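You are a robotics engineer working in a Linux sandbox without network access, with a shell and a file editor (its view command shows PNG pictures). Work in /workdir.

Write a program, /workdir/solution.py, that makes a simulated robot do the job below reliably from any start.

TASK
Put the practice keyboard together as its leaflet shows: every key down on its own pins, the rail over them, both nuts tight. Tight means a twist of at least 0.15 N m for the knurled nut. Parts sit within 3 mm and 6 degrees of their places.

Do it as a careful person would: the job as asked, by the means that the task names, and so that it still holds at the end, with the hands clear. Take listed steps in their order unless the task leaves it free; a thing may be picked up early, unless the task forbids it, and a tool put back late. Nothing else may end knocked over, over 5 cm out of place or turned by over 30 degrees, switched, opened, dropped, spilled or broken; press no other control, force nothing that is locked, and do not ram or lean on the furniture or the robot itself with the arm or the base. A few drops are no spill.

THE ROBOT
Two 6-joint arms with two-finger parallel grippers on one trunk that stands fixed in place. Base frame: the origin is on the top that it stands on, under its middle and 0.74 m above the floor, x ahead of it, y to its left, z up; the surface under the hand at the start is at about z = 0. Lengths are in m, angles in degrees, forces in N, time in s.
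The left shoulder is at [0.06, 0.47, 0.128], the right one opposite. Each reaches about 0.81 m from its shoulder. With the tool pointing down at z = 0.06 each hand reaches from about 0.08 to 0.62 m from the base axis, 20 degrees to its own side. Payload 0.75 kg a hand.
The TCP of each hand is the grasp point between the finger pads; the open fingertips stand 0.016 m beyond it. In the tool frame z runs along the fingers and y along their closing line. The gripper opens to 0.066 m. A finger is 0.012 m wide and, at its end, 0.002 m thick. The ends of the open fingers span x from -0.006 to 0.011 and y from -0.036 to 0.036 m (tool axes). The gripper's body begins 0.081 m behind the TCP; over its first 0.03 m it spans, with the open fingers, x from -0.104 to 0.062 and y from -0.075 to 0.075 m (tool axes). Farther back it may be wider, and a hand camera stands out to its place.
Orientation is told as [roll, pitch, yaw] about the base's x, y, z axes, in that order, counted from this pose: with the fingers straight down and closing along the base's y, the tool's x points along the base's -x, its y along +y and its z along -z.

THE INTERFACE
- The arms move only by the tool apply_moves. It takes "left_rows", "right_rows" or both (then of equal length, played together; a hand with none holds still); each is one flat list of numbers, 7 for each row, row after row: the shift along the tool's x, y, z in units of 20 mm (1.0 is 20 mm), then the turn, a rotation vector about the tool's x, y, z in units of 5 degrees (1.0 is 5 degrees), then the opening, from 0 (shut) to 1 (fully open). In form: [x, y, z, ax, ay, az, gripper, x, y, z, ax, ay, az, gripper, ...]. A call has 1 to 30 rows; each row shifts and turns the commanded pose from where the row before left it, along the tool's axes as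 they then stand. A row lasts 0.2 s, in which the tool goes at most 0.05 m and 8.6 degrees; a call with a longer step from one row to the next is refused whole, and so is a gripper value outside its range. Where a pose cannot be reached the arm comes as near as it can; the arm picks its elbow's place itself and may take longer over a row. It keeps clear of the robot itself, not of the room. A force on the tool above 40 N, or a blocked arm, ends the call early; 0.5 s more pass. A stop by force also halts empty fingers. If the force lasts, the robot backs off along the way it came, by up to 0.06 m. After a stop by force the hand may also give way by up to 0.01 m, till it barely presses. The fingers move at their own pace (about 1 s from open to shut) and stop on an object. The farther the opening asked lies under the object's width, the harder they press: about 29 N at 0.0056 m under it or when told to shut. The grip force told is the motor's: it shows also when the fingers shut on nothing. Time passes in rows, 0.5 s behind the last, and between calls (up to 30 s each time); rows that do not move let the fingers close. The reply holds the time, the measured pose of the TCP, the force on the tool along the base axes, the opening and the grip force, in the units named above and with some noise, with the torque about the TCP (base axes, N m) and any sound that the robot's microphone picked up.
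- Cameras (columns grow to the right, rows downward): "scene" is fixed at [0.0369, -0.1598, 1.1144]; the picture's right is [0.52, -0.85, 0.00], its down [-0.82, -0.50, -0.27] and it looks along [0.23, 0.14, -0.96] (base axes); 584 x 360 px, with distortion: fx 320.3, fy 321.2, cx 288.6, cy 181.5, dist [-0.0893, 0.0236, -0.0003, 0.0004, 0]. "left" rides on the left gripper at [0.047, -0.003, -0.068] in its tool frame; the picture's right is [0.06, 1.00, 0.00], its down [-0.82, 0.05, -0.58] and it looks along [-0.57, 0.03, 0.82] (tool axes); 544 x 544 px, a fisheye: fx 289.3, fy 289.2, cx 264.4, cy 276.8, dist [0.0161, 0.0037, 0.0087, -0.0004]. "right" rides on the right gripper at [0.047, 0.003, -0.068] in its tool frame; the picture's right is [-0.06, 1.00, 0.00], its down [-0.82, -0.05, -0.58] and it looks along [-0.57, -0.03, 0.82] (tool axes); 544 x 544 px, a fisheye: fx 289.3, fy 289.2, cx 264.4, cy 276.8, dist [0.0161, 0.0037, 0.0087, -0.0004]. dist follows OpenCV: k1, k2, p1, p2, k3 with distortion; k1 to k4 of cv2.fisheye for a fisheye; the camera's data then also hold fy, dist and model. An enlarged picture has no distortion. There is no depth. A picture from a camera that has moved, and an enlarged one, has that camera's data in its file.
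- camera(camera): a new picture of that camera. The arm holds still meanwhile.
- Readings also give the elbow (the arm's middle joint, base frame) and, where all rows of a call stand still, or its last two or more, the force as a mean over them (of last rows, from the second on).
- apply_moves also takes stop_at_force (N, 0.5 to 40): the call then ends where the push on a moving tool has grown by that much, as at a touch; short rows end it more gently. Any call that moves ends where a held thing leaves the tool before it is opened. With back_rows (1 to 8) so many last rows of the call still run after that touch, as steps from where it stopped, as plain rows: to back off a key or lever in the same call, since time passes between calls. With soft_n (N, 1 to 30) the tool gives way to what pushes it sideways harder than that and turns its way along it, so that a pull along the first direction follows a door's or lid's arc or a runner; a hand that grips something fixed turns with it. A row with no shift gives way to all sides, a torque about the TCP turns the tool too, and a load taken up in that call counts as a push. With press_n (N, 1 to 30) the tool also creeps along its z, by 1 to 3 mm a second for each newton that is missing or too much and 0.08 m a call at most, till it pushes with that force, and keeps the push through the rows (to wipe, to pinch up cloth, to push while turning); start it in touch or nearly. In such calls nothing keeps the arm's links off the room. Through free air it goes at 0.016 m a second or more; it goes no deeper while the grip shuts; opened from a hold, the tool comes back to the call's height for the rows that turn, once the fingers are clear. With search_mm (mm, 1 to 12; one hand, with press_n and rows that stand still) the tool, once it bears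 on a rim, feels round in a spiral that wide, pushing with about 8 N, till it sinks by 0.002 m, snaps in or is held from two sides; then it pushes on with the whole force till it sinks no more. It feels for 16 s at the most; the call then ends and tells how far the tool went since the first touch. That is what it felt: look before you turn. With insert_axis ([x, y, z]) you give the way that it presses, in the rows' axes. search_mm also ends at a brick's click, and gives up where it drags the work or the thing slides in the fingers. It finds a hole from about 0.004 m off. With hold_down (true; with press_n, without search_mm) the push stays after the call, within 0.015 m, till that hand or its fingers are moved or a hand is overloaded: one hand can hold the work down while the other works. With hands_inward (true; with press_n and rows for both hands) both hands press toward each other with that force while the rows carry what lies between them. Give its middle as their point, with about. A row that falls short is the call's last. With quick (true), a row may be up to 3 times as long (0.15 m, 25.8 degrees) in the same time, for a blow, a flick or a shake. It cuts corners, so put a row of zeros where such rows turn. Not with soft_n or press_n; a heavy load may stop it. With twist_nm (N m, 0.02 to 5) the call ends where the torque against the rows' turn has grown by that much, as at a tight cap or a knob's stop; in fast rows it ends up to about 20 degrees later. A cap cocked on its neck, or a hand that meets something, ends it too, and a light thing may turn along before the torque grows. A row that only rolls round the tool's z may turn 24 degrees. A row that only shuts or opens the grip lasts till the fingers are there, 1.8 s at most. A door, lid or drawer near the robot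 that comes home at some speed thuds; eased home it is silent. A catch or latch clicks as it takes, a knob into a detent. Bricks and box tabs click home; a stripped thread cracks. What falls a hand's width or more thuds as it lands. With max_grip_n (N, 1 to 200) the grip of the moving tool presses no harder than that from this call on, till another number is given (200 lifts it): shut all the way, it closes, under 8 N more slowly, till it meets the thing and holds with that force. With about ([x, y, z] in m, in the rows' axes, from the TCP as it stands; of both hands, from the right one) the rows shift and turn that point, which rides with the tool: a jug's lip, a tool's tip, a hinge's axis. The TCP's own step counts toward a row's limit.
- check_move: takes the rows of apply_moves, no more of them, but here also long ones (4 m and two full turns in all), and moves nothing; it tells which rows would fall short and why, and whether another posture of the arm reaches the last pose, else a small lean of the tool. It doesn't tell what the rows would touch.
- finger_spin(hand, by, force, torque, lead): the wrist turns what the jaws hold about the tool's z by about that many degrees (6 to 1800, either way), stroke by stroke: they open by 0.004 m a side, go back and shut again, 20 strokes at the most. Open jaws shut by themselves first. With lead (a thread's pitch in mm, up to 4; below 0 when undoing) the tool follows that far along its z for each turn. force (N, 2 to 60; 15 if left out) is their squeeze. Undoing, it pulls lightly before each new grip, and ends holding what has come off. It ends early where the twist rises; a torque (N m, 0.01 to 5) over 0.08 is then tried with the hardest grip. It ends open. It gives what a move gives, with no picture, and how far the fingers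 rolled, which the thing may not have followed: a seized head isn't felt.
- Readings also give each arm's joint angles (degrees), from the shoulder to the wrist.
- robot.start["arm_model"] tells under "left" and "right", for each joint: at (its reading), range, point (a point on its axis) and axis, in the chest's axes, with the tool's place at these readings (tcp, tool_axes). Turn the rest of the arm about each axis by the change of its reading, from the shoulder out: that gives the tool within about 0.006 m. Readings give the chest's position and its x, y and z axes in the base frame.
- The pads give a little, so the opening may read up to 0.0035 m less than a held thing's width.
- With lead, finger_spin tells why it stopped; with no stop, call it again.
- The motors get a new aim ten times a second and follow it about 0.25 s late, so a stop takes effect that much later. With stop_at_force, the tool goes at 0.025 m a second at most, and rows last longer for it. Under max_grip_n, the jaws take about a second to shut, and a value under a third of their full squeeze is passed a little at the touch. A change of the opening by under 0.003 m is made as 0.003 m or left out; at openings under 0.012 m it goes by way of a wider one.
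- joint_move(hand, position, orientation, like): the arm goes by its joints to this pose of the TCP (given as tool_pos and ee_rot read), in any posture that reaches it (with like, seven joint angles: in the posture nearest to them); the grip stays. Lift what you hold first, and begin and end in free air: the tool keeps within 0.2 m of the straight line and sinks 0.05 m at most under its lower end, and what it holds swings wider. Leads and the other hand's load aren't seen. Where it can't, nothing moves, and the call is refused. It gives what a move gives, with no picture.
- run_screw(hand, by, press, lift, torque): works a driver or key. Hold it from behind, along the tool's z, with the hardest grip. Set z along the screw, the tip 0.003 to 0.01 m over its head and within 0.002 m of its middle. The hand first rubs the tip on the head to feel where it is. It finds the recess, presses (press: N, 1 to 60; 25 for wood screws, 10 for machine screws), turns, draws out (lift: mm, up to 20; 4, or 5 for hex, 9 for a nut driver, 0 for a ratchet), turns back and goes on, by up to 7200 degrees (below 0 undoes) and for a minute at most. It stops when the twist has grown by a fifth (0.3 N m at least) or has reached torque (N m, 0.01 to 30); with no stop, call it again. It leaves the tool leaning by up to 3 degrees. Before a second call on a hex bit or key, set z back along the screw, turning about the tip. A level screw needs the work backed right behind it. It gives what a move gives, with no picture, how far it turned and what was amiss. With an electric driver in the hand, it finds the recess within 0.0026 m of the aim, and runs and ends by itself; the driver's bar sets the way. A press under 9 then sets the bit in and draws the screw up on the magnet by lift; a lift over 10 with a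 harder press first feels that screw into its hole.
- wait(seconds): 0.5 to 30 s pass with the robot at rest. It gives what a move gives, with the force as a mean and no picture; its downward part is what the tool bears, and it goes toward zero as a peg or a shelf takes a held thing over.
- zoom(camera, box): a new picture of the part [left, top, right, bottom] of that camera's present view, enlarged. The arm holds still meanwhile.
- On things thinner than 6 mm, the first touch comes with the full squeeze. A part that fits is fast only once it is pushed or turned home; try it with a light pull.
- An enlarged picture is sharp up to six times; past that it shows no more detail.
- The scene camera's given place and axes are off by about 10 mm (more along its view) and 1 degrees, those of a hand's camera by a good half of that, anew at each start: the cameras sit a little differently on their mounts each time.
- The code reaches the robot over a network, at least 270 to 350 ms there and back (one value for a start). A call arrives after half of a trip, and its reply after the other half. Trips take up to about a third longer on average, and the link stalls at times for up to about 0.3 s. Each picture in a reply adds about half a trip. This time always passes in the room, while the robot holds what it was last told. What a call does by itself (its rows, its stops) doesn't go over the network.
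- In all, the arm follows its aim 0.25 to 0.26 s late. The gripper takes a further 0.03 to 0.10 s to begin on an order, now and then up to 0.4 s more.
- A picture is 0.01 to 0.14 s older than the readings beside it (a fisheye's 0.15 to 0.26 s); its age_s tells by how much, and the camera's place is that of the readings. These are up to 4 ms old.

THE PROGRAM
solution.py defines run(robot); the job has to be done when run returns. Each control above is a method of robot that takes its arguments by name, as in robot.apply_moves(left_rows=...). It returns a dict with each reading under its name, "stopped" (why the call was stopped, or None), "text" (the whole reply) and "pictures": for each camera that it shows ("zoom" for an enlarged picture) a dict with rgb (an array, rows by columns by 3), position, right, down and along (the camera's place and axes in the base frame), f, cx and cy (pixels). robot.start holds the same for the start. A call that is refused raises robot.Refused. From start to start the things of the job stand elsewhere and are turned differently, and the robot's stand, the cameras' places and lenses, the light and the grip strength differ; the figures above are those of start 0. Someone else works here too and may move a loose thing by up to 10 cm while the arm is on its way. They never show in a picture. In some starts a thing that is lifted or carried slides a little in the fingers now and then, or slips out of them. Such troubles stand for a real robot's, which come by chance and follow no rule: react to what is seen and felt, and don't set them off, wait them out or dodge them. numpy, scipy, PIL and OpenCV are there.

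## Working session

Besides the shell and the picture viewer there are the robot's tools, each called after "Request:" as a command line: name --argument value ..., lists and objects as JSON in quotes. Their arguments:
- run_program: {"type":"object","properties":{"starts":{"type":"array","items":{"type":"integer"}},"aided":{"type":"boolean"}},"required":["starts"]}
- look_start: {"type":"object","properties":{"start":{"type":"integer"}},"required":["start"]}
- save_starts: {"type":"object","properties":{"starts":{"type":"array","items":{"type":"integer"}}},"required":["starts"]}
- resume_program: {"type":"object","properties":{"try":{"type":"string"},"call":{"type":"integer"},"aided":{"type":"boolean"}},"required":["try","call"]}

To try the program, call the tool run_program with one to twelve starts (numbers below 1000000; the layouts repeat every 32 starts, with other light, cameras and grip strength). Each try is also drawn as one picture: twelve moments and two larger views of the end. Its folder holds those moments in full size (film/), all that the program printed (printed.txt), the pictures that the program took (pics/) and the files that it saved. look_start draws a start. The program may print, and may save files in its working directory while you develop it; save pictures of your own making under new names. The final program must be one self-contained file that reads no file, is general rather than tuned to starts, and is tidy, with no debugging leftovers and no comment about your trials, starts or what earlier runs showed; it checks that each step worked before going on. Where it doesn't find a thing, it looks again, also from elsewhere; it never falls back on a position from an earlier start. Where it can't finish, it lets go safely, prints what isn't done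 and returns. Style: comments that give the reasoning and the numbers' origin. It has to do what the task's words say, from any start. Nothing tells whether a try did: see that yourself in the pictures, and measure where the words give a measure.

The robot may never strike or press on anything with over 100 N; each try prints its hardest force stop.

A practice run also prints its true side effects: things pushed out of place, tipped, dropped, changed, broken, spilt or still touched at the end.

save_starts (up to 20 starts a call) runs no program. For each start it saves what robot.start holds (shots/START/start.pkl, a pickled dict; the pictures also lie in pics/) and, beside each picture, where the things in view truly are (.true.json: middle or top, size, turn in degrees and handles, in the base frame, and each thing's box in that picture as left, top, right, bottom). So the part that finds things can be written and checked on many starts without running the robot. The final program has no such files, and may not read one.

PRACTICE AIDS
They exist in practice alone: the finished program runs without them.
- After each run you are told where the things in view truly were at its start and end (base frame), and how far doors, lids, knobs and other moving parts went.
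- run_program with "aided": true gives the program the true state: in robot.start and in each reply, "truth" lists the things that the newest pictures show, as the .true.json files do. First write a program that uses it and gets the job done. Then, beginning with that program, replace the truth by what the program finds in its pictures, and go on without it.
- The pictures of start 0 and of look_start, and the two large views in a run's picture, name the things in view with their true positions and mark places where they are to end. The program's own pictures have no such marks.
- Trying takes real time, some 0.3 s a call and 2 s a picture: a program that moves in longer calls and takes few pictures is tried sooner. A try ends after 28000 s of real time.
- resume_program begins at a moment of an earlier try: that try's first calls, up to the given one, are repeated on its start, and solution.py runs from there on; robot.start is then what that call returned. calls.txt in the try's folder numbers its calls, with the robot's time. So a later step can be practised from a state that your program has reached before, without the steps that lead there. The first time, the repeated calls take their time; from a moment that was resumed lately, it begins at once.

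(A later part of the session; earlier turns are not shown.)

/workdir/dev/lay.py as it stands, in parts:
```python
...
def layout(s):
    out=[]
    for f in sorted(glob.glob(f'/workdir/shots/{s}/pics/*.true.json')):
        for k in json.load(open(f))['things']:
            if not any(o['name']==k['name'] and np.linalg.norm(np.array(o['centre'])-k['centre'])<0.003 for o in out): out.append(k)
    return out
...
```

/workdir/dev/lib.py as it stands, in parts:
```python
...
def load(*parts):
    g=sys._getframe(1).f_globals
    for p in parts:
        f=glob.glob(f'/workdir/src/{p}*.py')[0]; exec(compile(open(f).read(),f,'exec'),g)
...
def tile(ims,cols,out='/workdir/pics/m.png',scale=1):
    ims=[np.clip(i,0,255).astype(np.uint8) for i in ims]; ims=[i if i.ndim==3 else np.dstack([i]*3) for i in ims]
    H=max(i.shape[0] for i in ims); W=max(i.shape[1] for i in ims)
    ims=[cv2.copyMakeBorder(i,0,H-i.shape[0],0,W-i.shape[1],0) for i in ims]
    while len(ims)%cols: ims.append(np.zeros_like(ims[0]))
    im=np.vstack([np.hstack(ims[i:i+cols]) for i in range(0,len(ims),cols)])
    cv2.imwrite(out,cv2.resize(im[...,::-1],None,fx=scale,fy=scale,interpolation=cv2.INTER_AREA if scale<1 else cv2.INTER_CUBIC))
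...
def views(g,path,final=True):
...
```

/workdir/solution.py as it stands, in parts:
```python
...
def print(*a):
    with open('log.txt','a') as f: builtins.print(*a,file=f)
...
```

View /workdir/start0/pics/000_scene.png

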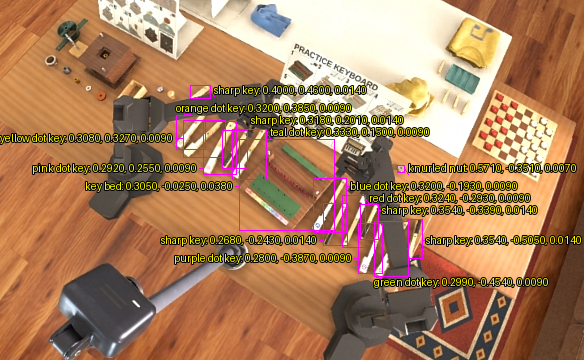

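View /workdir/pics/lay0.png

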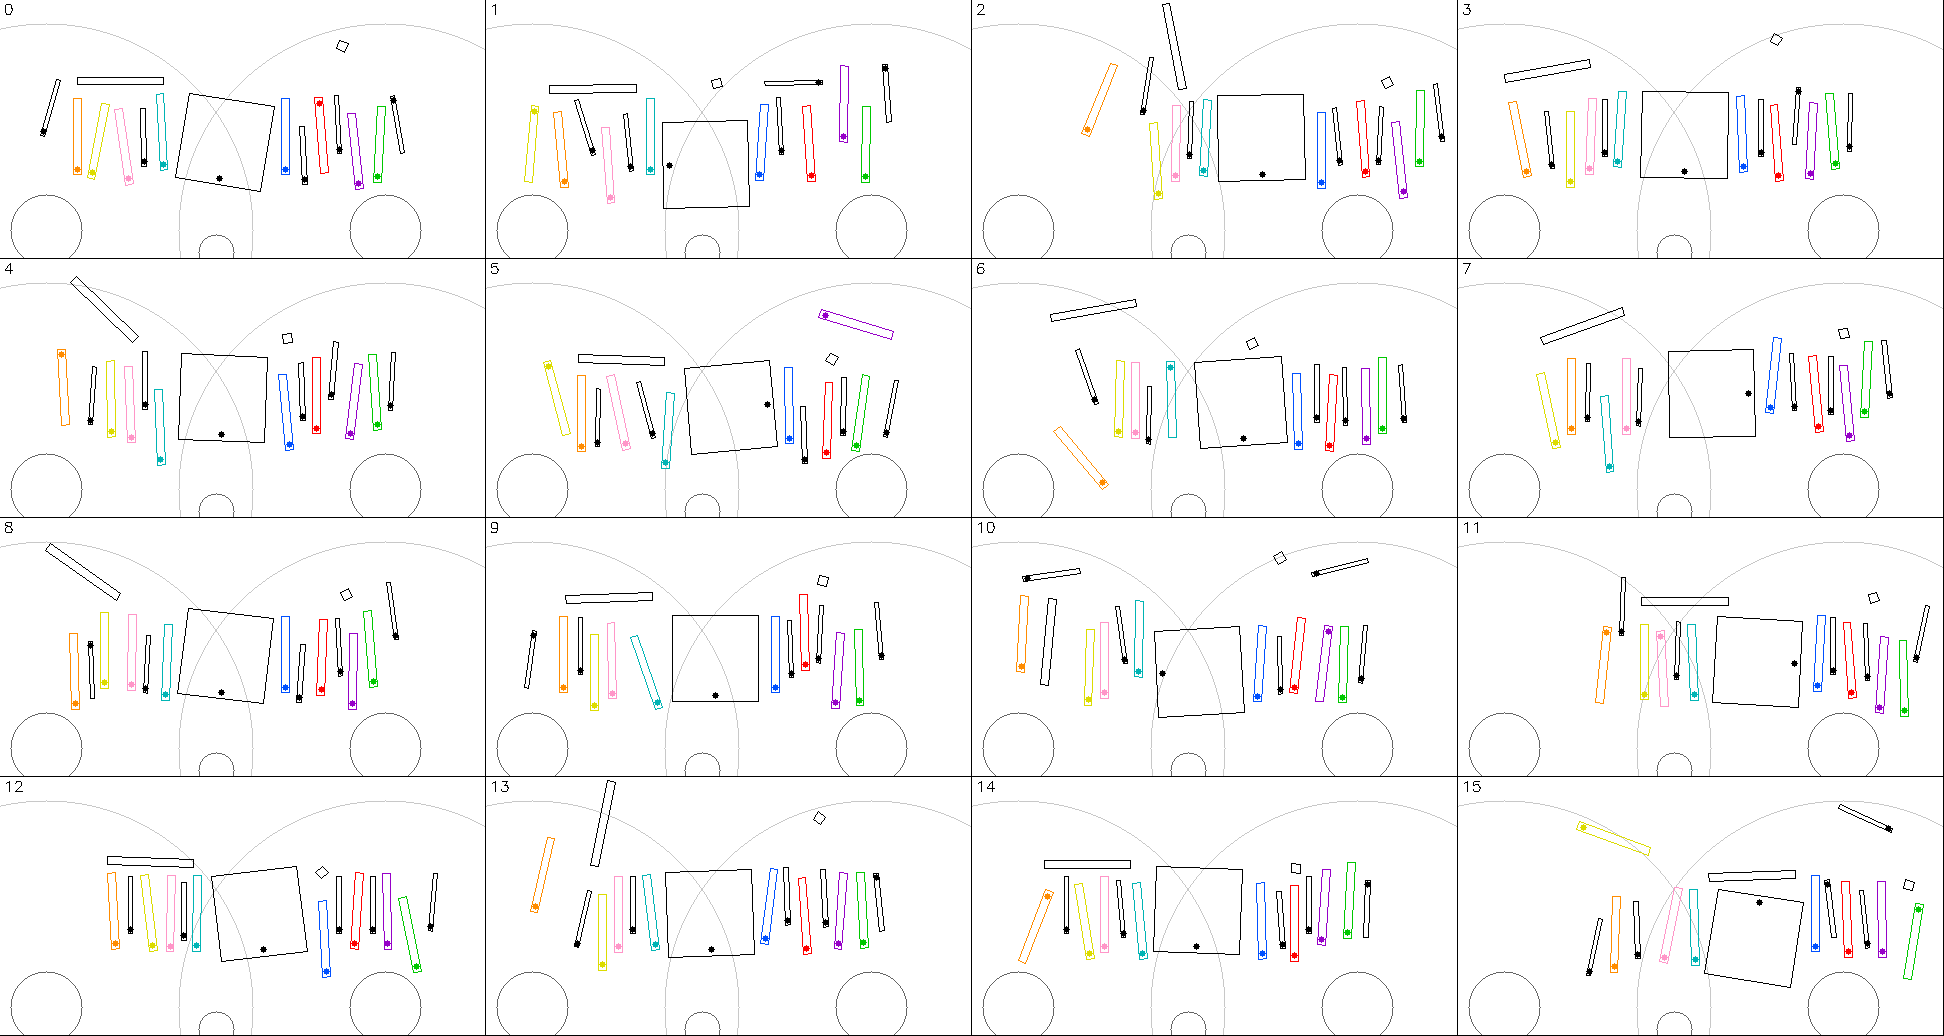

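View /workdir/pics/lay1.png

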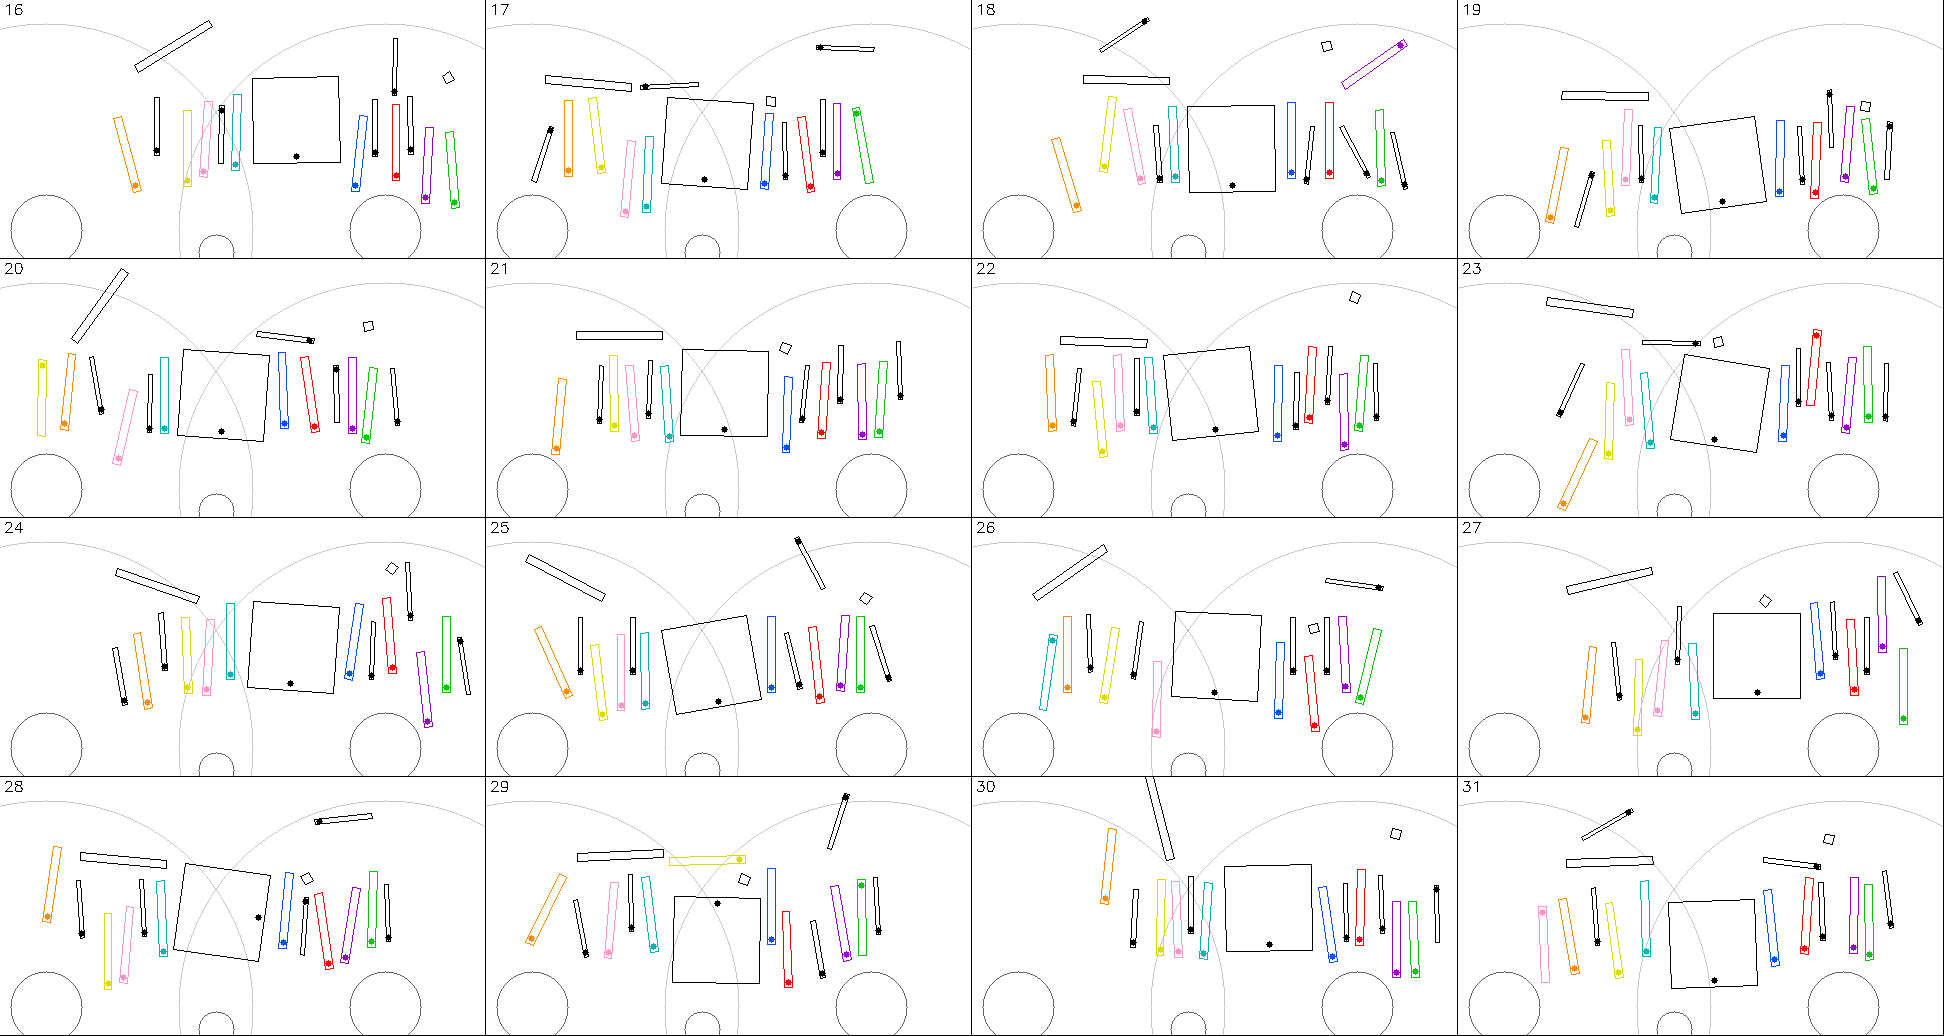

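```bash
cd /workdir; cat solution.py | tail -60; ls runs/011_start0 runs/011_start0/pics | head -70; cat runs/011_start0/log.txt; python3 -c "
import sys; sys.path.insert(0,'dev')
from lay import layout
for k in layout(0): print(k)
"
```

```text
def park(a): a.go(tool_pose([280,470*SIGN[a.side],230]))
def setup(robot,sides=('left','right')):
    A={s:Arm(robot,s) for s in SIGN}
    for a in A.values(): park(a)
    V=[]; TAG[0]='survey'
    for s in sides:
        a=A[s]
        for i,y in enumerate((560,330,100)):
            for x,pitch in ((280,10),(390,-15))[::1-2*(i%2)]:
                a.go(tool_pose([x,SIGN[s]*y,230],0,pitch)); V.append((a,a.look(),LOG[-1]['pic']))
        park(a)
    feet=card_feet([v for _,v,_ in V]); print('feet',feet[::12].tolist())
    c=max((c for _,v,_ in V for c in spot(materials(mosaic([v],15)),PATTERNS['bed'],3)[:1])); bed=flat(*c[1:]); print(c)
    S=[]; C=[]; TAG[0]='cal'
    for s in sides[::-1]:
        a=A[s]; n=0
        for q in bed_viewpoints(a,bed,feet,9):
            if not a.go(a.true_tool(q,a.errors)): print('stopped',a.reply['stopped'])
            v=a.look(); g=bed; C.append(v)
            if n<3:
                c=spot(materials(mosaic([v],15)),PATTERNS['bed'],3)
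                if c and c[0][0]>0.25: g=flat(*c[0][1:])
            U,q,H=fit(v,BED,g,(20,20,20,5,5,5),reaches=(20,10,5,2.5,1.2))
            if q>0.45: S.append((v,inv(v.pose)@U,H)); bed=calibrate(S,bed); n+=1
        park(a)
    for rep in range(2):
        S=[]
        for v in C:
            v.pose,v.tool=v.arm.true_camera(v.q,v.arm.errors),v.arm.true_tool(v.q,v.arm.errors)
            U,v.quality,H=fit(v,BED,bed,(4,4,4,1,1,1),reaches=(4,2,1.2))
            if v.quality>0.45: S.append((v,inv(v.pose)@U,H))
        bed=calibrate(S,bed)
    for v,seen,H in S: print(v.n,round(v.quality,2),gap(bed,v.arm.true_camera(v.q,v.arm.errors)@seen))
    print('bed',bed[:2,3],yaw_of(bed),[a.errors for a in A.values()])
    return A,bed,feet
import builtins,traceback
def print(*a):
    with open('log.txt','a') as f: builtins.print(*a,file=f)
def run(robot):
    try: main(robot)
    except Exception: builtins.print(traceback.format_exc()[-700:])
    finally: pickle.dump(LOG,open('log.pkl','wb'))
def main(robot):
    A={s:Arm(robot,s) for s in SIGN}; R=A['right']; park(A['left'])
    R.go(tool_pose([300,-50,150])); q0=R.command.copy(); rng=np.random.default_rng(0)
    out={}
    for n in (1,4):
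        D=[]
        for i in range(110):
            q,c=R.q,R.command
            c1=q0+rng.uniform(-1,1,6)*[0.7,1.8,1.4,1,1,1]
            R.play(list(np.linspace(c,c1,n+1)[1:])); D.append((q,c,c1,R.q))
        out[n]=np.array(D)
    for name,prof in (('ramp',[.8,.6,.4,.2,0]),('ease',[.7,.45,.25,.1,.03,0]),('dither',[.5,-.35,.25,-.18,.12,-.08,.05,0,0])):
        D=[]
        for i in range(14):
            c1=q0+rng.uniform(-1,1,6); d=np.array([1.5,-4,-3,2,2,2])
            R.play([c1+d,c1+d,c1+d]+[c1+d*p for p in prof]); D.append(c1-R.q)
        print(name,np.mean(D,0),np.std(D,0))
    LOG.append(out)
runs/011_start0:
calls.txt
film
film.png
log.pkl
log.txt
pics
printed.txt
solution.py

runs/011_start0/pics:
000_left.json
000_left.png
000_right.json
000_right.png
000_scene.json
000_scene.png
005_left.json
005_left.png
007_left.json
007_left.png
010_left.json
010_left.png
012_left.json
012_left.png
015_left.json
015_left.png
017_left.json
017_left.png
021_right.json
021_right.png
023_right.json
023_right.png
026_right.json
026_right.png
028_right.json
028_right.png
031_right.json
031_right.png
033_right.json
033_right.png
038_right.json
038_right.png
041_right.json
041_right.png
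044_right.json
044_right.png
047_right.json
047_right.png
049_right.json
049_right.png
052_right.json
052_right.png
054_right.json
054_right.png
057_right.json
057_right.png
060_right.json
060_right.png
065_left.json
065_left.png
067_left.json
067_left.png
070_left.json
070_left.png
072_left.json
072_left.png
075_left.json
075_left.png
077_left.json
feet [[532.0, -270.0], [532.0, -198.0], [524.0, -126.0], [518.0, -54.0], [516.0, 18.0], [518.0, 90.0], [528.0, 162.0], [532.0, 700.0]]
(np.float64(0.3764130833210228), np.float64(315.2120537980888), np.float64(-60.01180576257479), np.float64(261.0))
12 0.5 [ 2.32 -0.22 -2.21 -0.12 -0.52 -0.08]
13 0.53 [-0.85 -0.04 -0.63  0.62  0.01 -0.02]
14 0.61 [-0.08  0.28 -0.65  0.4   0.08  0.01]
16 0.63 [-0.21  0.35  0.64  0.36 -0.07 -0.  ]
17 0.66 [ 0.33 -0.46 -0.13  0.64 -0.22 -0.08]
18 0.64 [-0.68  0.53  0.16 -0.09 -0.29 -0.07]
19 0.66 [-0.18 -0.3   0.55  0.28  0.07  0.15]
20 0.53 [-0.46 -0.18 -0.03 -0.12  0.13 -0.17]
21 0.52 [ 0.22  0.24 -0.21 -0.06  0.14  0.07]
22 0.57 [-0.53  0.08  0.07  0.01 -0.03  0.02]
23 0.62 [-0.12  0.03 -0.13  0.33 -0.15  0.01]
24 0.61 [ 0.25 -0.19 -0.47  0.03 -0.02  0.06]
25 0.74 [ 0.19 -0.28  0.04  0.22  0.08  0.05]
26 0.62 [ 0.04 -0.19  0.34  0.05  0.08 -0.04]
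27 0.54 [ 0.39  0.63 -1.28  0.53  0.13  0.16]
28 0.6 [ 0.01 -0.15 -0.03  0.11 -0.14  0.05]
29 0.53 [-0.46  1.19  2.01  0.3   0.37 -0.26]
bed [302.78 -21.78] -97.68854802543636 [array([ 1.33,  0.28,  0.15, -2.17,  2.24, -2.57,  0.62,  3.24, -1.48, -0.4 , -0.44, -0.49,  0.01,  1.83,  1.31]), array([-0.52, -0.21,  0.31,  4.15, -1.31,  1.58,  6.62,  2.54, -7.55, -0.71,  0.07,  0.06, -0.01, -1.83,  0.14])]
(130, 0, 40) 90 every row is in reach
(110, 0, 40) 90 every row is in reach
(90, 0, 40) 90 right hand would fall short: row 1 (row 1: the arm would meet the robot's body; short by 0.005 m and 2.0 degrees; no clear posture reaches the last pose from here; it does with the tool turned by [0.0
(70, 0, 40) 90 right hand would fall short: row 1 (row 1: the arm would meet the robot's body; short by 0.028 m and 12.0 degrees; no clear posture reaches the last pose from here)
(90, -60, 40) 90 every row is in reach
(90, -60, 40) -90 every row is in reach
(60, -100, 40) 0 every row is in reach
(110, 0, 40) 0 every row is in reach
(150, 0, 40) 180 every row is in reach
[ 377.96 -309.91   90.  ] True 15 [-0.09  2.43 -2.44 -0.42  0.17 -0.14] [ 0.57  0.19 -0.12  0.08  0.07  0.09]
      [ 0.91 -0.1  -0.05  0.   -0.04  0.15]
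      [0.92 0.01 0.44 0.03 0.05 0.19]
      [ 0.13  0.11  0.33  0.05 -0.08 -0.06]
[295.5  -15.89 125.  ] False 25 [-3.98 -0.23  3.65  0.58 -0.17  0.75] [ 0.88 -0.5  -1.18  0.07  0.12  0.03]
      [-0.44 -1.25 -1.66  0.05  0.   -0.12]
      [-0.96 -0.54 -1.35  0.16  0.    0.02]
      [ 0.38 -0.51  0.16  0.27  0.    0.09]
[284.2 -99.6 125. ] True 10 [-1.09  1.09 -0.6  -0.74 -0.36  0.07] [-0.09 -0.23 -0.44 -0.03 -0.07  0.16]
      [ 0.3  -0.61 -0.54 -0.03 -0.09 -0.09]
      [-0.81 -0.69 -0.38 -0.23 -0.1   0.06]
      [-0.51 -0.63  1.14  0.18  0.08  0.11]
[ 327.96 -415.33   90.  ] True 11 [ 0.84  3.35 -0.17 -0.81  0.04  0.15] [-0.1  -0.03  0.39 -0.1   0.2   0.03]
      [ 0.15 -0.93  0.62  0.11 -0.2   0.2 ]
      [ 0.36  0.64  0.65 -0.13  0.38 -0.17]
      [-0.37  0.31  0.07  0.07 -0.02 -0.01]
[285.9  -87.02 125.  ] True 1 [-1.83 -0.3  -0.68  0.49 -0.62  0.18] [-0.26  0.19  1.46  0.51 -0.32  0.19]
      [-0.3  -0.05  1.41  0.22  0.17  0.33]
      [-2.08 -1.    0.11  0.19 -0.35  0.08]
      [-0.98 -0.94  1.57  0.09 -0.27 -0.15]
[291.78 -43.47 125.  ] True 8 [-1.54 -0.04  0.84  0.4  -0.36  0.24] [ 0.37 -0.08 -0.08  0.09  0.03 -0.17]
      [ 0.55 -1.26  1.3   0.1   0.12  0.  ]
      [-0.33 -1.14  2.15  0.5   0.1   0.04]
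      [-0.31  0.57 -0.21  0.    0.01  0.07]
[ 387.4  -494.49   90.  ] True 20 [-0.29  3.49  0.99 -1.04 -0.18  0.26] [ 0.23  0.18 -1.4  -0.16 -0.12  0.01]
      [ 0.92 -0.13  0.31 -0.03 -0.11  0.18]
      [ 0.15 -0.39  0.38 -0.09 -0.02  0.02]
      [ 0.67 -0.29  0.57 -0.06 -0.02 -0.02]
[286.94 -79.3  125.  ] True 2 [-2.63 -0.8  -1.5   0.49 -1.09 -0.07] [-0.54  0.08  1.01  0.31 -0.3  -0.06]
      [-0.15 -0.84 -0.51  0.31 -0.21 -0.13]
      [-0.34  0.9   0.52 -0.28  0.08 -0.07]
      [-3.68 -1.06  0.03  0.4  -0.93 -0.01]
[289.97 -56.89 125.  ] True 1 [ 0.38 -1.49 -1.74  0.28  0.19  0.13] [-0.29 -0.2  -0.08 -0.03  0.09  0.15]
      [-2.26 -0.51  1.62 -0.05 -0.43 -0.06]
      [-1.44 -0.37  1.3   0.36 -0.05 -0.05]
      [-0.13  0.99 -0.63 -0.12  0.17  0.08]
[ 332.43 -342.31   90.  ] True 4 [ 0.11  0.73 -2.31 -0.68 -0.46  0.14] [ 0.04 -0.14  0.54  0.14  0.2  -0.18]
      [ 0.14  1.91  0.22 -0.32  0.23  0.28]
      [ 0.46  0.25  0.58 -0.01 -0.    0.04]
      [-0.63  0.33  0.57  0.02 -0.12 -0.  ]
[293.27 -32.44 125.  ] True 20 [-0.62  0.17 -0.7   0.33 -0.32  0.21] [-0.24  0.14  1.1   0.12 -0.03  0.03]
      [-1.39 -0.33  0.06 -0.18 -0.04  0.09]
      [-1.06 -1.    0.69  0.02 -0.04  0.14]
      [ 0.31  0.52  0.89 -0.07 -0.15 -0.01]
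[291.15 -48.08 125.  ] True 20 [-1.4  -0.2  -1.15  0.07 -0.09 -0.04] [ 0.27 -0.42  0.16 -0.11  0.22 -0.02]
      [-0.77 -0.97 -0.28 -0.12 -0.09  0.04]
      [ 0.91 -0.23  1.25  0.01  0.31  0.18]
      [-0.19 -0.3   0.84  0.09 -0.11  0.04]
{'name': 'key bed', 'centre': [0.305, -0.025, 0.038], 'size': [0.24, 0.238, 0.075], 'yaw': -99.0, 'tilt': 0, 'foot_top_z': [0.0, 0.075], 'box': [-10, -38, 295, 255]}
{'name': 'red dot key', 'centre': [0.324, -0.293, 0.009], 'size': [0.022, 0.211, 0.018], 'yaw': 94.0, 'tilt': 0, 'foot_top_z': [0.0, 0.018], 'box': [-77, 39, 38, 238]}
{'name': 'sharp key', 'centre': [0.318, 0.201, 0.014], 'size': [0.012, 0.16, 0.028], 'yaw': -89.0, 'tilt': 0, 'foot_top_z': [0.0, 0.028], 'box': [330, 61, 408, 225]}
{'name': 'orange dot key', 'centre': [0.32, 0.385, 0.009], 'size': [0.022, 0.211, 0.018], 'yaw': -90.0, 'tilt': 0, 'foot_top_z': [0.0, 0.018], 'box': [433, 75, 549, 263]}
{'name': 'sharp key', 'centre': [0.268, -0.243, 0.014], 'size': [0.012, 0.16, 0.028], 'yaw': -87.0, 'tilt': 0, 'foot_top_z': [0.0, 0.028], 'box': [-72, 2, 55, 189]}
{'name': 'yellow dot key', 'centre': [0.308, 0.327, 0.009], 'size': [0.022, 0.211, 0.018], 'yaw': -101.0, 'tilt': 0, 'foot_top_z': [0.0, 0.018], 'box': [387, 50, 534, 251]}
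{'name': 'green dot key', 'centre': [0.299, -0.454, 0.009], 'size': [0.022, 0.211, 0.018], 'yaw': -93.0, 'tilt': 0, 'foot_top_z': [0.0, 0.018], 'box': [-75, 200, -69, 213]}
{'name': 'sharp key', 'centre': [0.354, -0.505, 0.014], 'size': [0.012, 0.16, 0.028], 'yaw': 100.0, 'tilt': 0, 'foot_top_z': [0.0, 0.028]}
{'name': 'teal dot key', 'centre': [0.333, 0.15, 0.009], 'size': [0.022, 0.211, 0.018], 'yaw': -87.0, 'tilt': 0, 'foot_top_z': [0.0, 0.018], 'box': [290, 44, 352, 253]}
{'name': 'sharp key', 'centre': [0.4, 0.46, 0.014], 'size': [0.012, 0.16, 0.028], 'yaw': -106.0, 'tilt': 0, 'foot_top_z': [0.0, 0.028], 'box': [477, 188, 549, 277]}
{'name': 'blue dot key', 'centre': [0.32, -0.193, 0.009], 'size': [0.022, 0.211, 0.018], 'yaw': -90.0, 'tilt': 0, 'foot_top_z': [0.0, 0.018], 'box': [-47, 19, 83, 236]}
{'name': 'sharp key', 'centre': [0.354, -0.339, 0.014], 'size': [0.012, 0.16, 0.028], 'yaw': -87.0, 'tilt': 0, 'foot_top_z': [0.0, 0.028], 'box': [-77, 95, -1, 238]}
{'name': 'purple dot key', 'centre': [0.28, -0.387, 0.009], 'size': [0.022, 0.211, 0.018], 'yaw': -84.0, 'tilt': 0, 'foot_top_z': [0.0, 0.018], 'box': [-74, 151, -43, 205]}
{'name': 'pink dot key', 'centre': [0.292, 0.255, 0.009], 'size': [0.022, 0.211, 0.018], 'yaw': -82.0, 'tilt': 0, 'foot_top_z': [0.0, 0.018], 'box': [362, 21, 472, 234]}
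{'name': 'key stop rail', 'centre': [0.475, 0.265, 0.006], 'size': [0.24, 0.022, 0.012], 'yaw': -90.0, 'tilt': 0, 'foot_top_z': [0.0, 0.012], 'box': [286, 264, 374, 292]}
{'name': 'knurled nut', 'centre': [0.571, -0.351, 0.007], 'size': [0.025, 0.025, 0.014], 'yaw': 68.0, 'tilt': 0, 'foot_top_z': [0.0, 0.014]}
```

```bash
cd /workdir; ls pics; cat > /tmp/a.py <<'E'
import sys; sys.path.insert(0,'dev')
from lib import *
load(1,2,3,4,5,6)
A,V=views(globals(),'runs/011_start0')
tile([v.rgb for v in V[:12]],4,scale=0.8)
E
python3 /tmp/a.py; python3 -c "
import pickle
L=pickle.load(open('runs/007_start0/log.pkl','rb'))
print(type(L),len(L))
for l in (L if isinstance(L,list) else L[0]): print({k:(v if isinstance(v,(str,float,int)) else '.') for k,v in l.items()} if isinstance(l,dict) else type(l))
" | head -40
```

```text
a.png
b.png
fr.png
lay0.png
lay1.png
m.png
scenes0.png
scenes1.png
scenes2.png
scenes3.png
<class 'tuple'> 3
{'side': 'right', 'tag': 'blue', 'cam': '.', 'tool': '.', 'pic': '.'}
{'side': 'right', 'tag': 'blue', 'cam': '.', 'tool': '.', 'pic': '.'}
{'side': 'right', 'tag': 'blue', 'cam': '.', 'tool': '.', 'pic': '.'}
{'side': 'right', 'tag': 'blue', 'cam': '.', 'tool': '.', 'pic': '.'}
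{'side': 'right', 'tag': 'blue', 'cam': '.', 'tool': '.', 'pic': '.'}
{'side': 'right', 'tag': 'blue', 'cam': '.', 'tool': '.', 'pic': '.'}
{'side': 'right', 'tag': 'blue', 'cam': '.', 'tool': '.', 'pic': '.'}
{'side': 'right', 'tag': 'blue', 'cam': '.', 'tool': '.', 'pic': '.'}
{'side': 'right', 'tag': 'sharp', 'cam': '.', 'tool': '.', 'pic': '.'}
{'side': 'right', 'tag': 'sharp', 'cam': '.', 'tool': '.', 'pic': '.'}
{'side': 'right', 'tag': 'sharp', 'cam': '.', 'tool': '.', 'pic': '.'}
{'side': 'right', 'tag': 'sharp', 'cam': '.', 'tool': '.', 'pic': '.'}
{'side': 'right', 'tag': 'sharp', 'cam': '.', 'tool': '.', 'pic': '.'}
{'side': 'right', 'tag': 'sharp', 'cam': '.', 'tool': '.', 'pic': '.'}
{'side': 'right', 'tag': 'sharp', 'cam': '.', 'tool': '.', 'pic': '.'}
{'side': 'right', 'tag': 'sharp', 'cam': '.', 'tool': '.', 'pic': '.'}
{'side': 'right', 'tag': 'red', 'cam': '.', 'tool': '.', 'pic': '.'}
{'side': 'right', 'tag': 'purple', 'cam': '.', 'tool': '.', 'pic': '.'}
{'side': 'right', 'tag': 'green', 'cam': '.', 'tool': '.', 'pic': '.'}
{'side': 'left', 'tag': 'teal', 'cam': '.', 'tool': '.', 'pic': '.'}
{'side': 'left', 'tag': 'teal', 'cam': '.', 'tool': '.', 'pic': '.'}
{'side': 'left', 'tag': 'teal', 'cam': '.', 'tool': '.', 'pic': '.'}
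{'side': 'left', 'tag': 'teal', 'cam': '.', 'tool': '.', 'pic': '.'}
{'side': 'left', 'tag': 'teal', 'cam': '.', 'tool': '.', 'pic': '.'}
{'side': 'left', 'tag': 'teal', 'cam': '.', 'tool': '.', 'pic': '.'}
{'side': 'left', 'tag': 'teal', 'cam': '.', 'tool': '.', 'pic': '.'}
{'side': 'left', 'tag': 'teal', 'cam': '.', 'tool': '.', 'pic': '.'}
{'side': 'left', 'tag': 'pink', 'cam': '.', 'tool': '.', 'pic': '.'}
{'side': 'left', 'tag': 'yellow', 'cam': '.', 'tool': '.', 'pic': '.'}
{'side': 'left', 'tag': 'orange', 'cam': '.', 'tool': '.', 'pic': '.'}
{'side': 'left', 'tag': 'rail', 'cam': '.', 'tool': '.', 'pic': '.'}
{'side': 'left', 'tag': 'rail', 'cam': '.', 'tool': '.', 'pic': '.'}
{'side': 'left', 'tag': 'rail', 'cam': '.', 'tool': '.', 'pic': '.'}
{'side': 'right', 'tag': 'nut', 'cam': '.', 'tool': '.', 'pic': '.'}
{'side': 'right', 'tag': 'nut', 'cam': '.', 'tool': '.', 'pic': '.'}
{'side': 'right', 'tag': 'hover', 'cam': '.', 'tool': '.', 'pic': '.'}
{'side': 'right', 'tag': 'low', 'cam': '.', 'tool': '.', 'pic': '.'}
{'side': 'right', 'tag': 'down', 'cam': '.', 'tool': '.', 'pic': '.'}
{'side': 'right', 'tag': 'shut', 'cam': '.', 'tool': '.', 'pic': '.'}
```

View /workdir/pics/m.png

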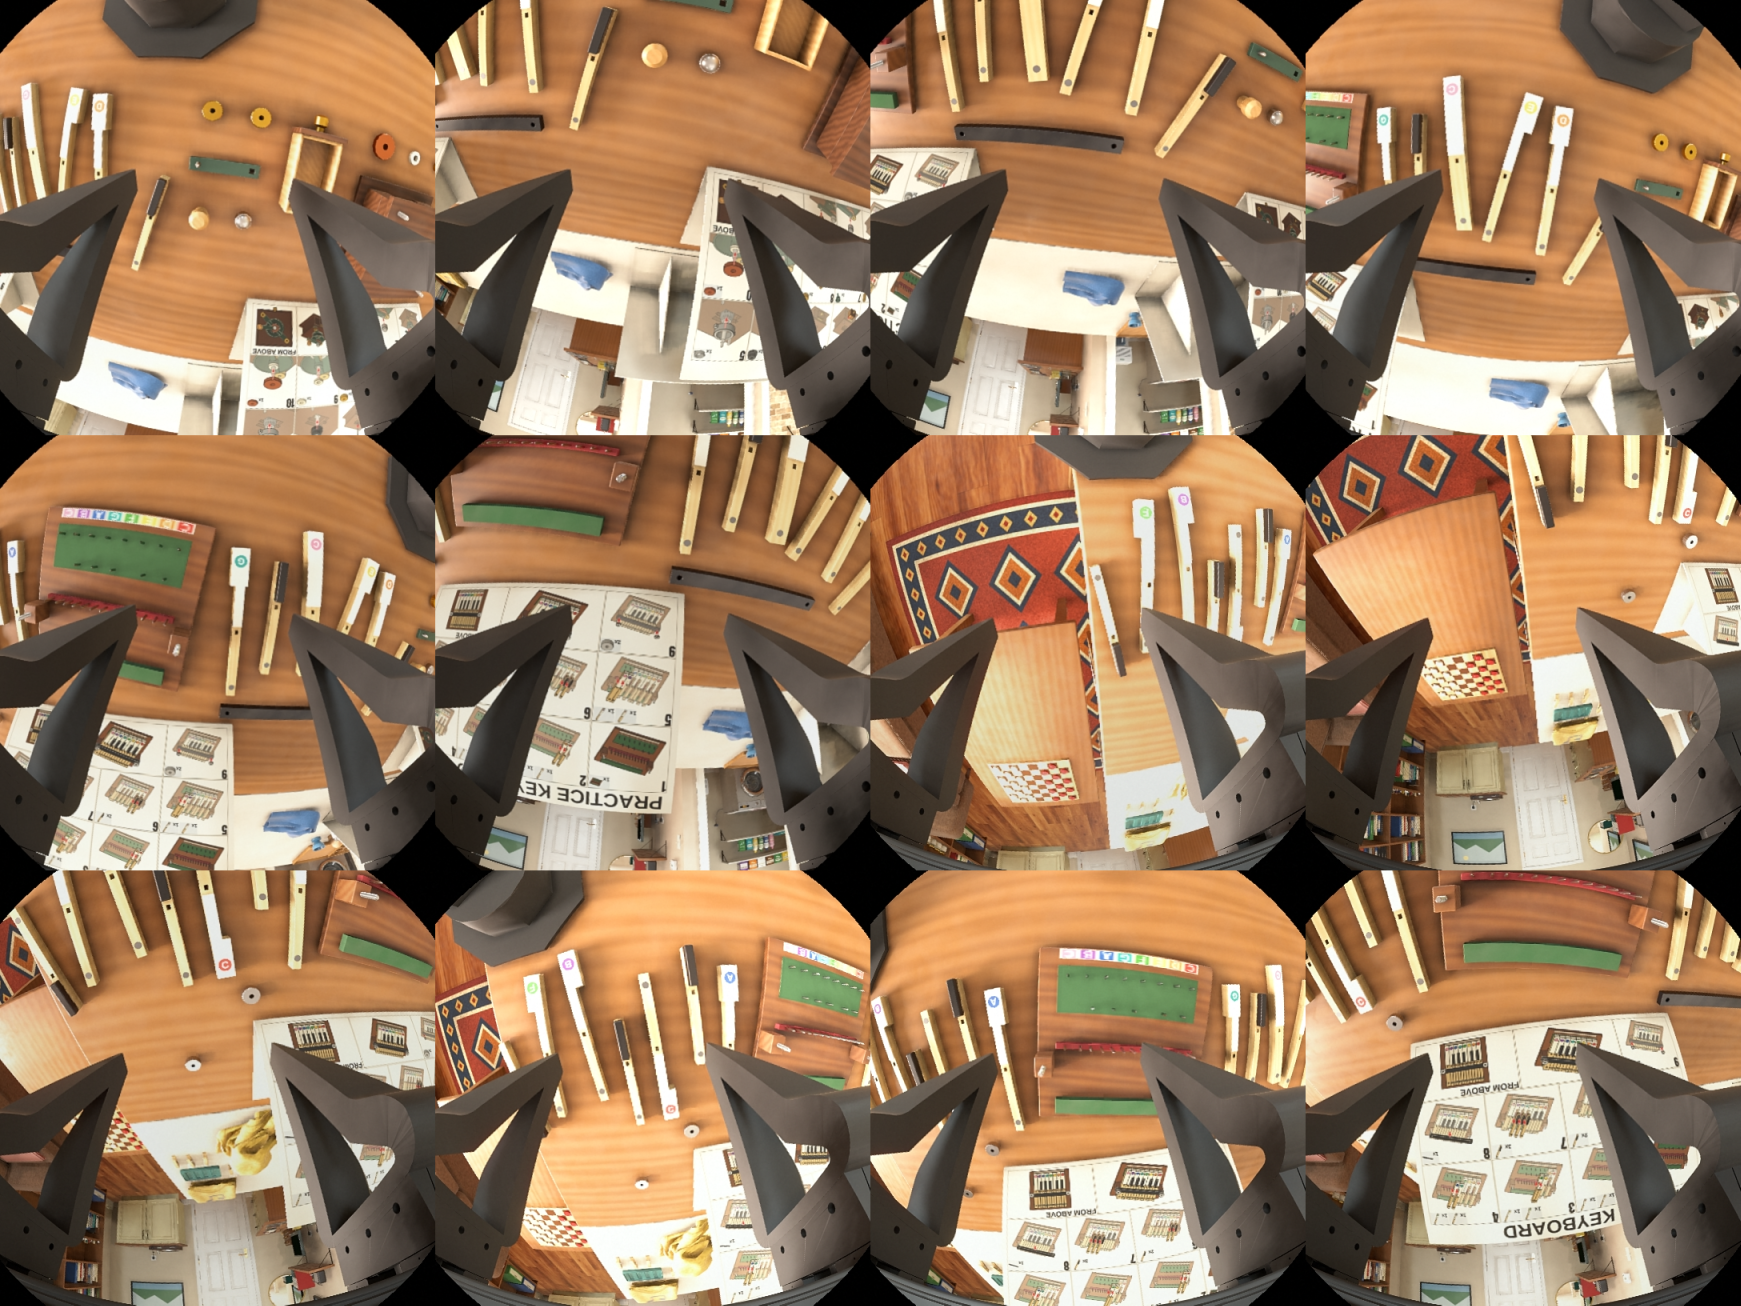

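```bash
cd /workdir; cat runs/012_start3/log.txt; cat > /tmp/a.py <<'E'
import sys; sys.path.insert(0,'dev')
from lib import *
L=pickle.load(open('runs/012_start3/log.pkl','rb'))[-1]
for n in (1,4):
    D=L[n]; q,c,c1,q1=D.transpose(1,0,2)
    for j in range(6):
        mv=q1[:,j]-q[:,j]; lead=c1[:,j]-q1[:,j]; ask=c1[:,j]-q[:,j]
        up=mv>0.2; dn=mv<-0.2; st=abs(mv)<0.05
        print(n,j,'up %d %.2f %.2f'%(up.sum(),lead[up].mean(),lead[up].std()),'dn %d %.2f %.2f'%(dn.sum(),lead[dn].mean(),lead[dn].std()),'stuck %d'%st.sum(),np.percentile(ask[st],[0,10,90,100]) if st.any() else '')
E
python3 /tmp/a.py; head -c 1500 runs/011_start0/calls.txt
```

```text
ramp [-0.04  0.11  0.56 -0.11 -0.21 -0.04] [0.08 0.13 0.22 0.1  0.18 0.19]
ease [ 0.04  0.15  0.42 -0.13 -0.04 -0.04] [0.05 0.09 0.17 0.07 0.18 0.18]
dither [ 0.2  -0.52  0.16  0.05 -0.03  0.31] [0.06 0.15 0.26 0.08 0.17 0.07]
1 0 up 36 -0.00 0.10 dn 35 -0.14 0.10 stuck 20 [-0.31 -0.25  0.05  0.14]
1 1 up 19 0.27 0.14 dn 20 -1.31 0.19 stuck 43 [-1.32 -1.04  0.38  0.63]
1 2 up 38 0.33 0.31 dn 37 -0.32 0.27 stuck 12 [-0.79 -0.2   0.61  0.67]
1 3 up 38 0.34 0.13 dn 40 0.04 0.12 stuck 8 [-0.19 -0.16  0.34  0.43]
1 4 up 37 0.07 0.18 dn 38 -0.22 0.22 stuck 7 [-0.65 -0.56 -0.01  0.17]
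1 5 up 34 0.05 0.17 dn 40 -0.27 0.15 stuck 15 [-0.51 -0.26  0.13  0.38]
4 0 up 34 0.13 0.08 dn 32 -0.08 0.07 stuck 19 [-0.17 -0.09  0.21  0.29]
4 1 up 30 0.18 0.21 dn 25 -1.34 0.22 stuck 24 [-1.65 -1.26 -0.09  0.11]
4 2 up 45 0.52 0.25 dn 38 0.08 0.26 stuck 7 [-0.08  0.02  0.79  0.92]
4 3 up 42 0.18 0.15 dn 39 -0.09 0.14 stuck 10 [-0.3  -0.2   0.36  0.48]
4 4 up 32 -0.13 0.20 dn 38 -0.29 0.26 stuck 12 [-0.71 -0.64  0.14  0.34]
4 5 up 41 0.16 0.16 dn 36 -0.17 0.16 stuck 11 [-0.26 -0.15  0.31  0.32]
1 3.3 s apply_moves
2 5.9 s apply_moves
3 7.5 s apply_moves
4 7.8 s camera
5 9.8 s apply_moves
6 10.1 s camera
7 13.1 s apply_moves
8 13.4 s camera
9 15.3 s apply_moves
10 15.6 s camera
11 18.2 s apply_moves
12 18.5 s camera
13 20.4 s apply_moves
14 20.7 s camera
15 24.5 s apply_moves
16 26.1 s apply_moves
17 26.4 s camera
18 28.4 s apply_moves
19 28.6 s camera
20 31.6 s apply_moves
21 31.9 s camera
22 33.8 s apply_moves
23 34.1 s camera
24 36.8 s apply_moves
25 37.0 s camera
26 39.0 s apply_moves
27 39.3 s camera
28 42.9 s apply_moves
29 52.4 s apply_moves
30 52.7 s camera
31 58.0 s apply_moves
32 58.3 s camera
33 63.6 s apply_moves
34 63.9 s camera
35 69.6 s apply_moves
36 69.9 s camera
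37 72.2 s apply_moves
38 72.5 s camera
39 78.0 s apply_moves
40 78.3 s camera
41 81.7 s apply_moves
42 82.0 s camera
43 84.5 s apply_moves
44 84.8 s camera
45 89.8 s apply_moves
46 90.1 s camera
47 97.2 s apply_moves
48 103.5 s apply_moves
49 103.7 s camera
50 108.4 s apply_moves
51 108.7 s camera
52 113.1 s apply_moves
53 113.4 s camera
54 117.0 s apply_moves
55 117.2 s camera
56 123.5 s apply_moves
57 123.8 s camera
58 126.6 s apply_moves
59 126.9 s camera
60 133.5 s apply_moves
61 133.8 s camera
62 137.8 s apply_moves
63 138.1 s camera
64 141.6 s apply_moves
65 141.8 s camera
66 149.3 s apply_moves
67 150.3 s apply_moves
68 159.5 s apply_moves
69 162.9 s apply_moves
70 163.2 s camera
71 163.7 s camera
72 168.4 s apply_moves
73 168.7 s camera
74 169.2 s camera
75 176.1 s apply_moves
76 178
```

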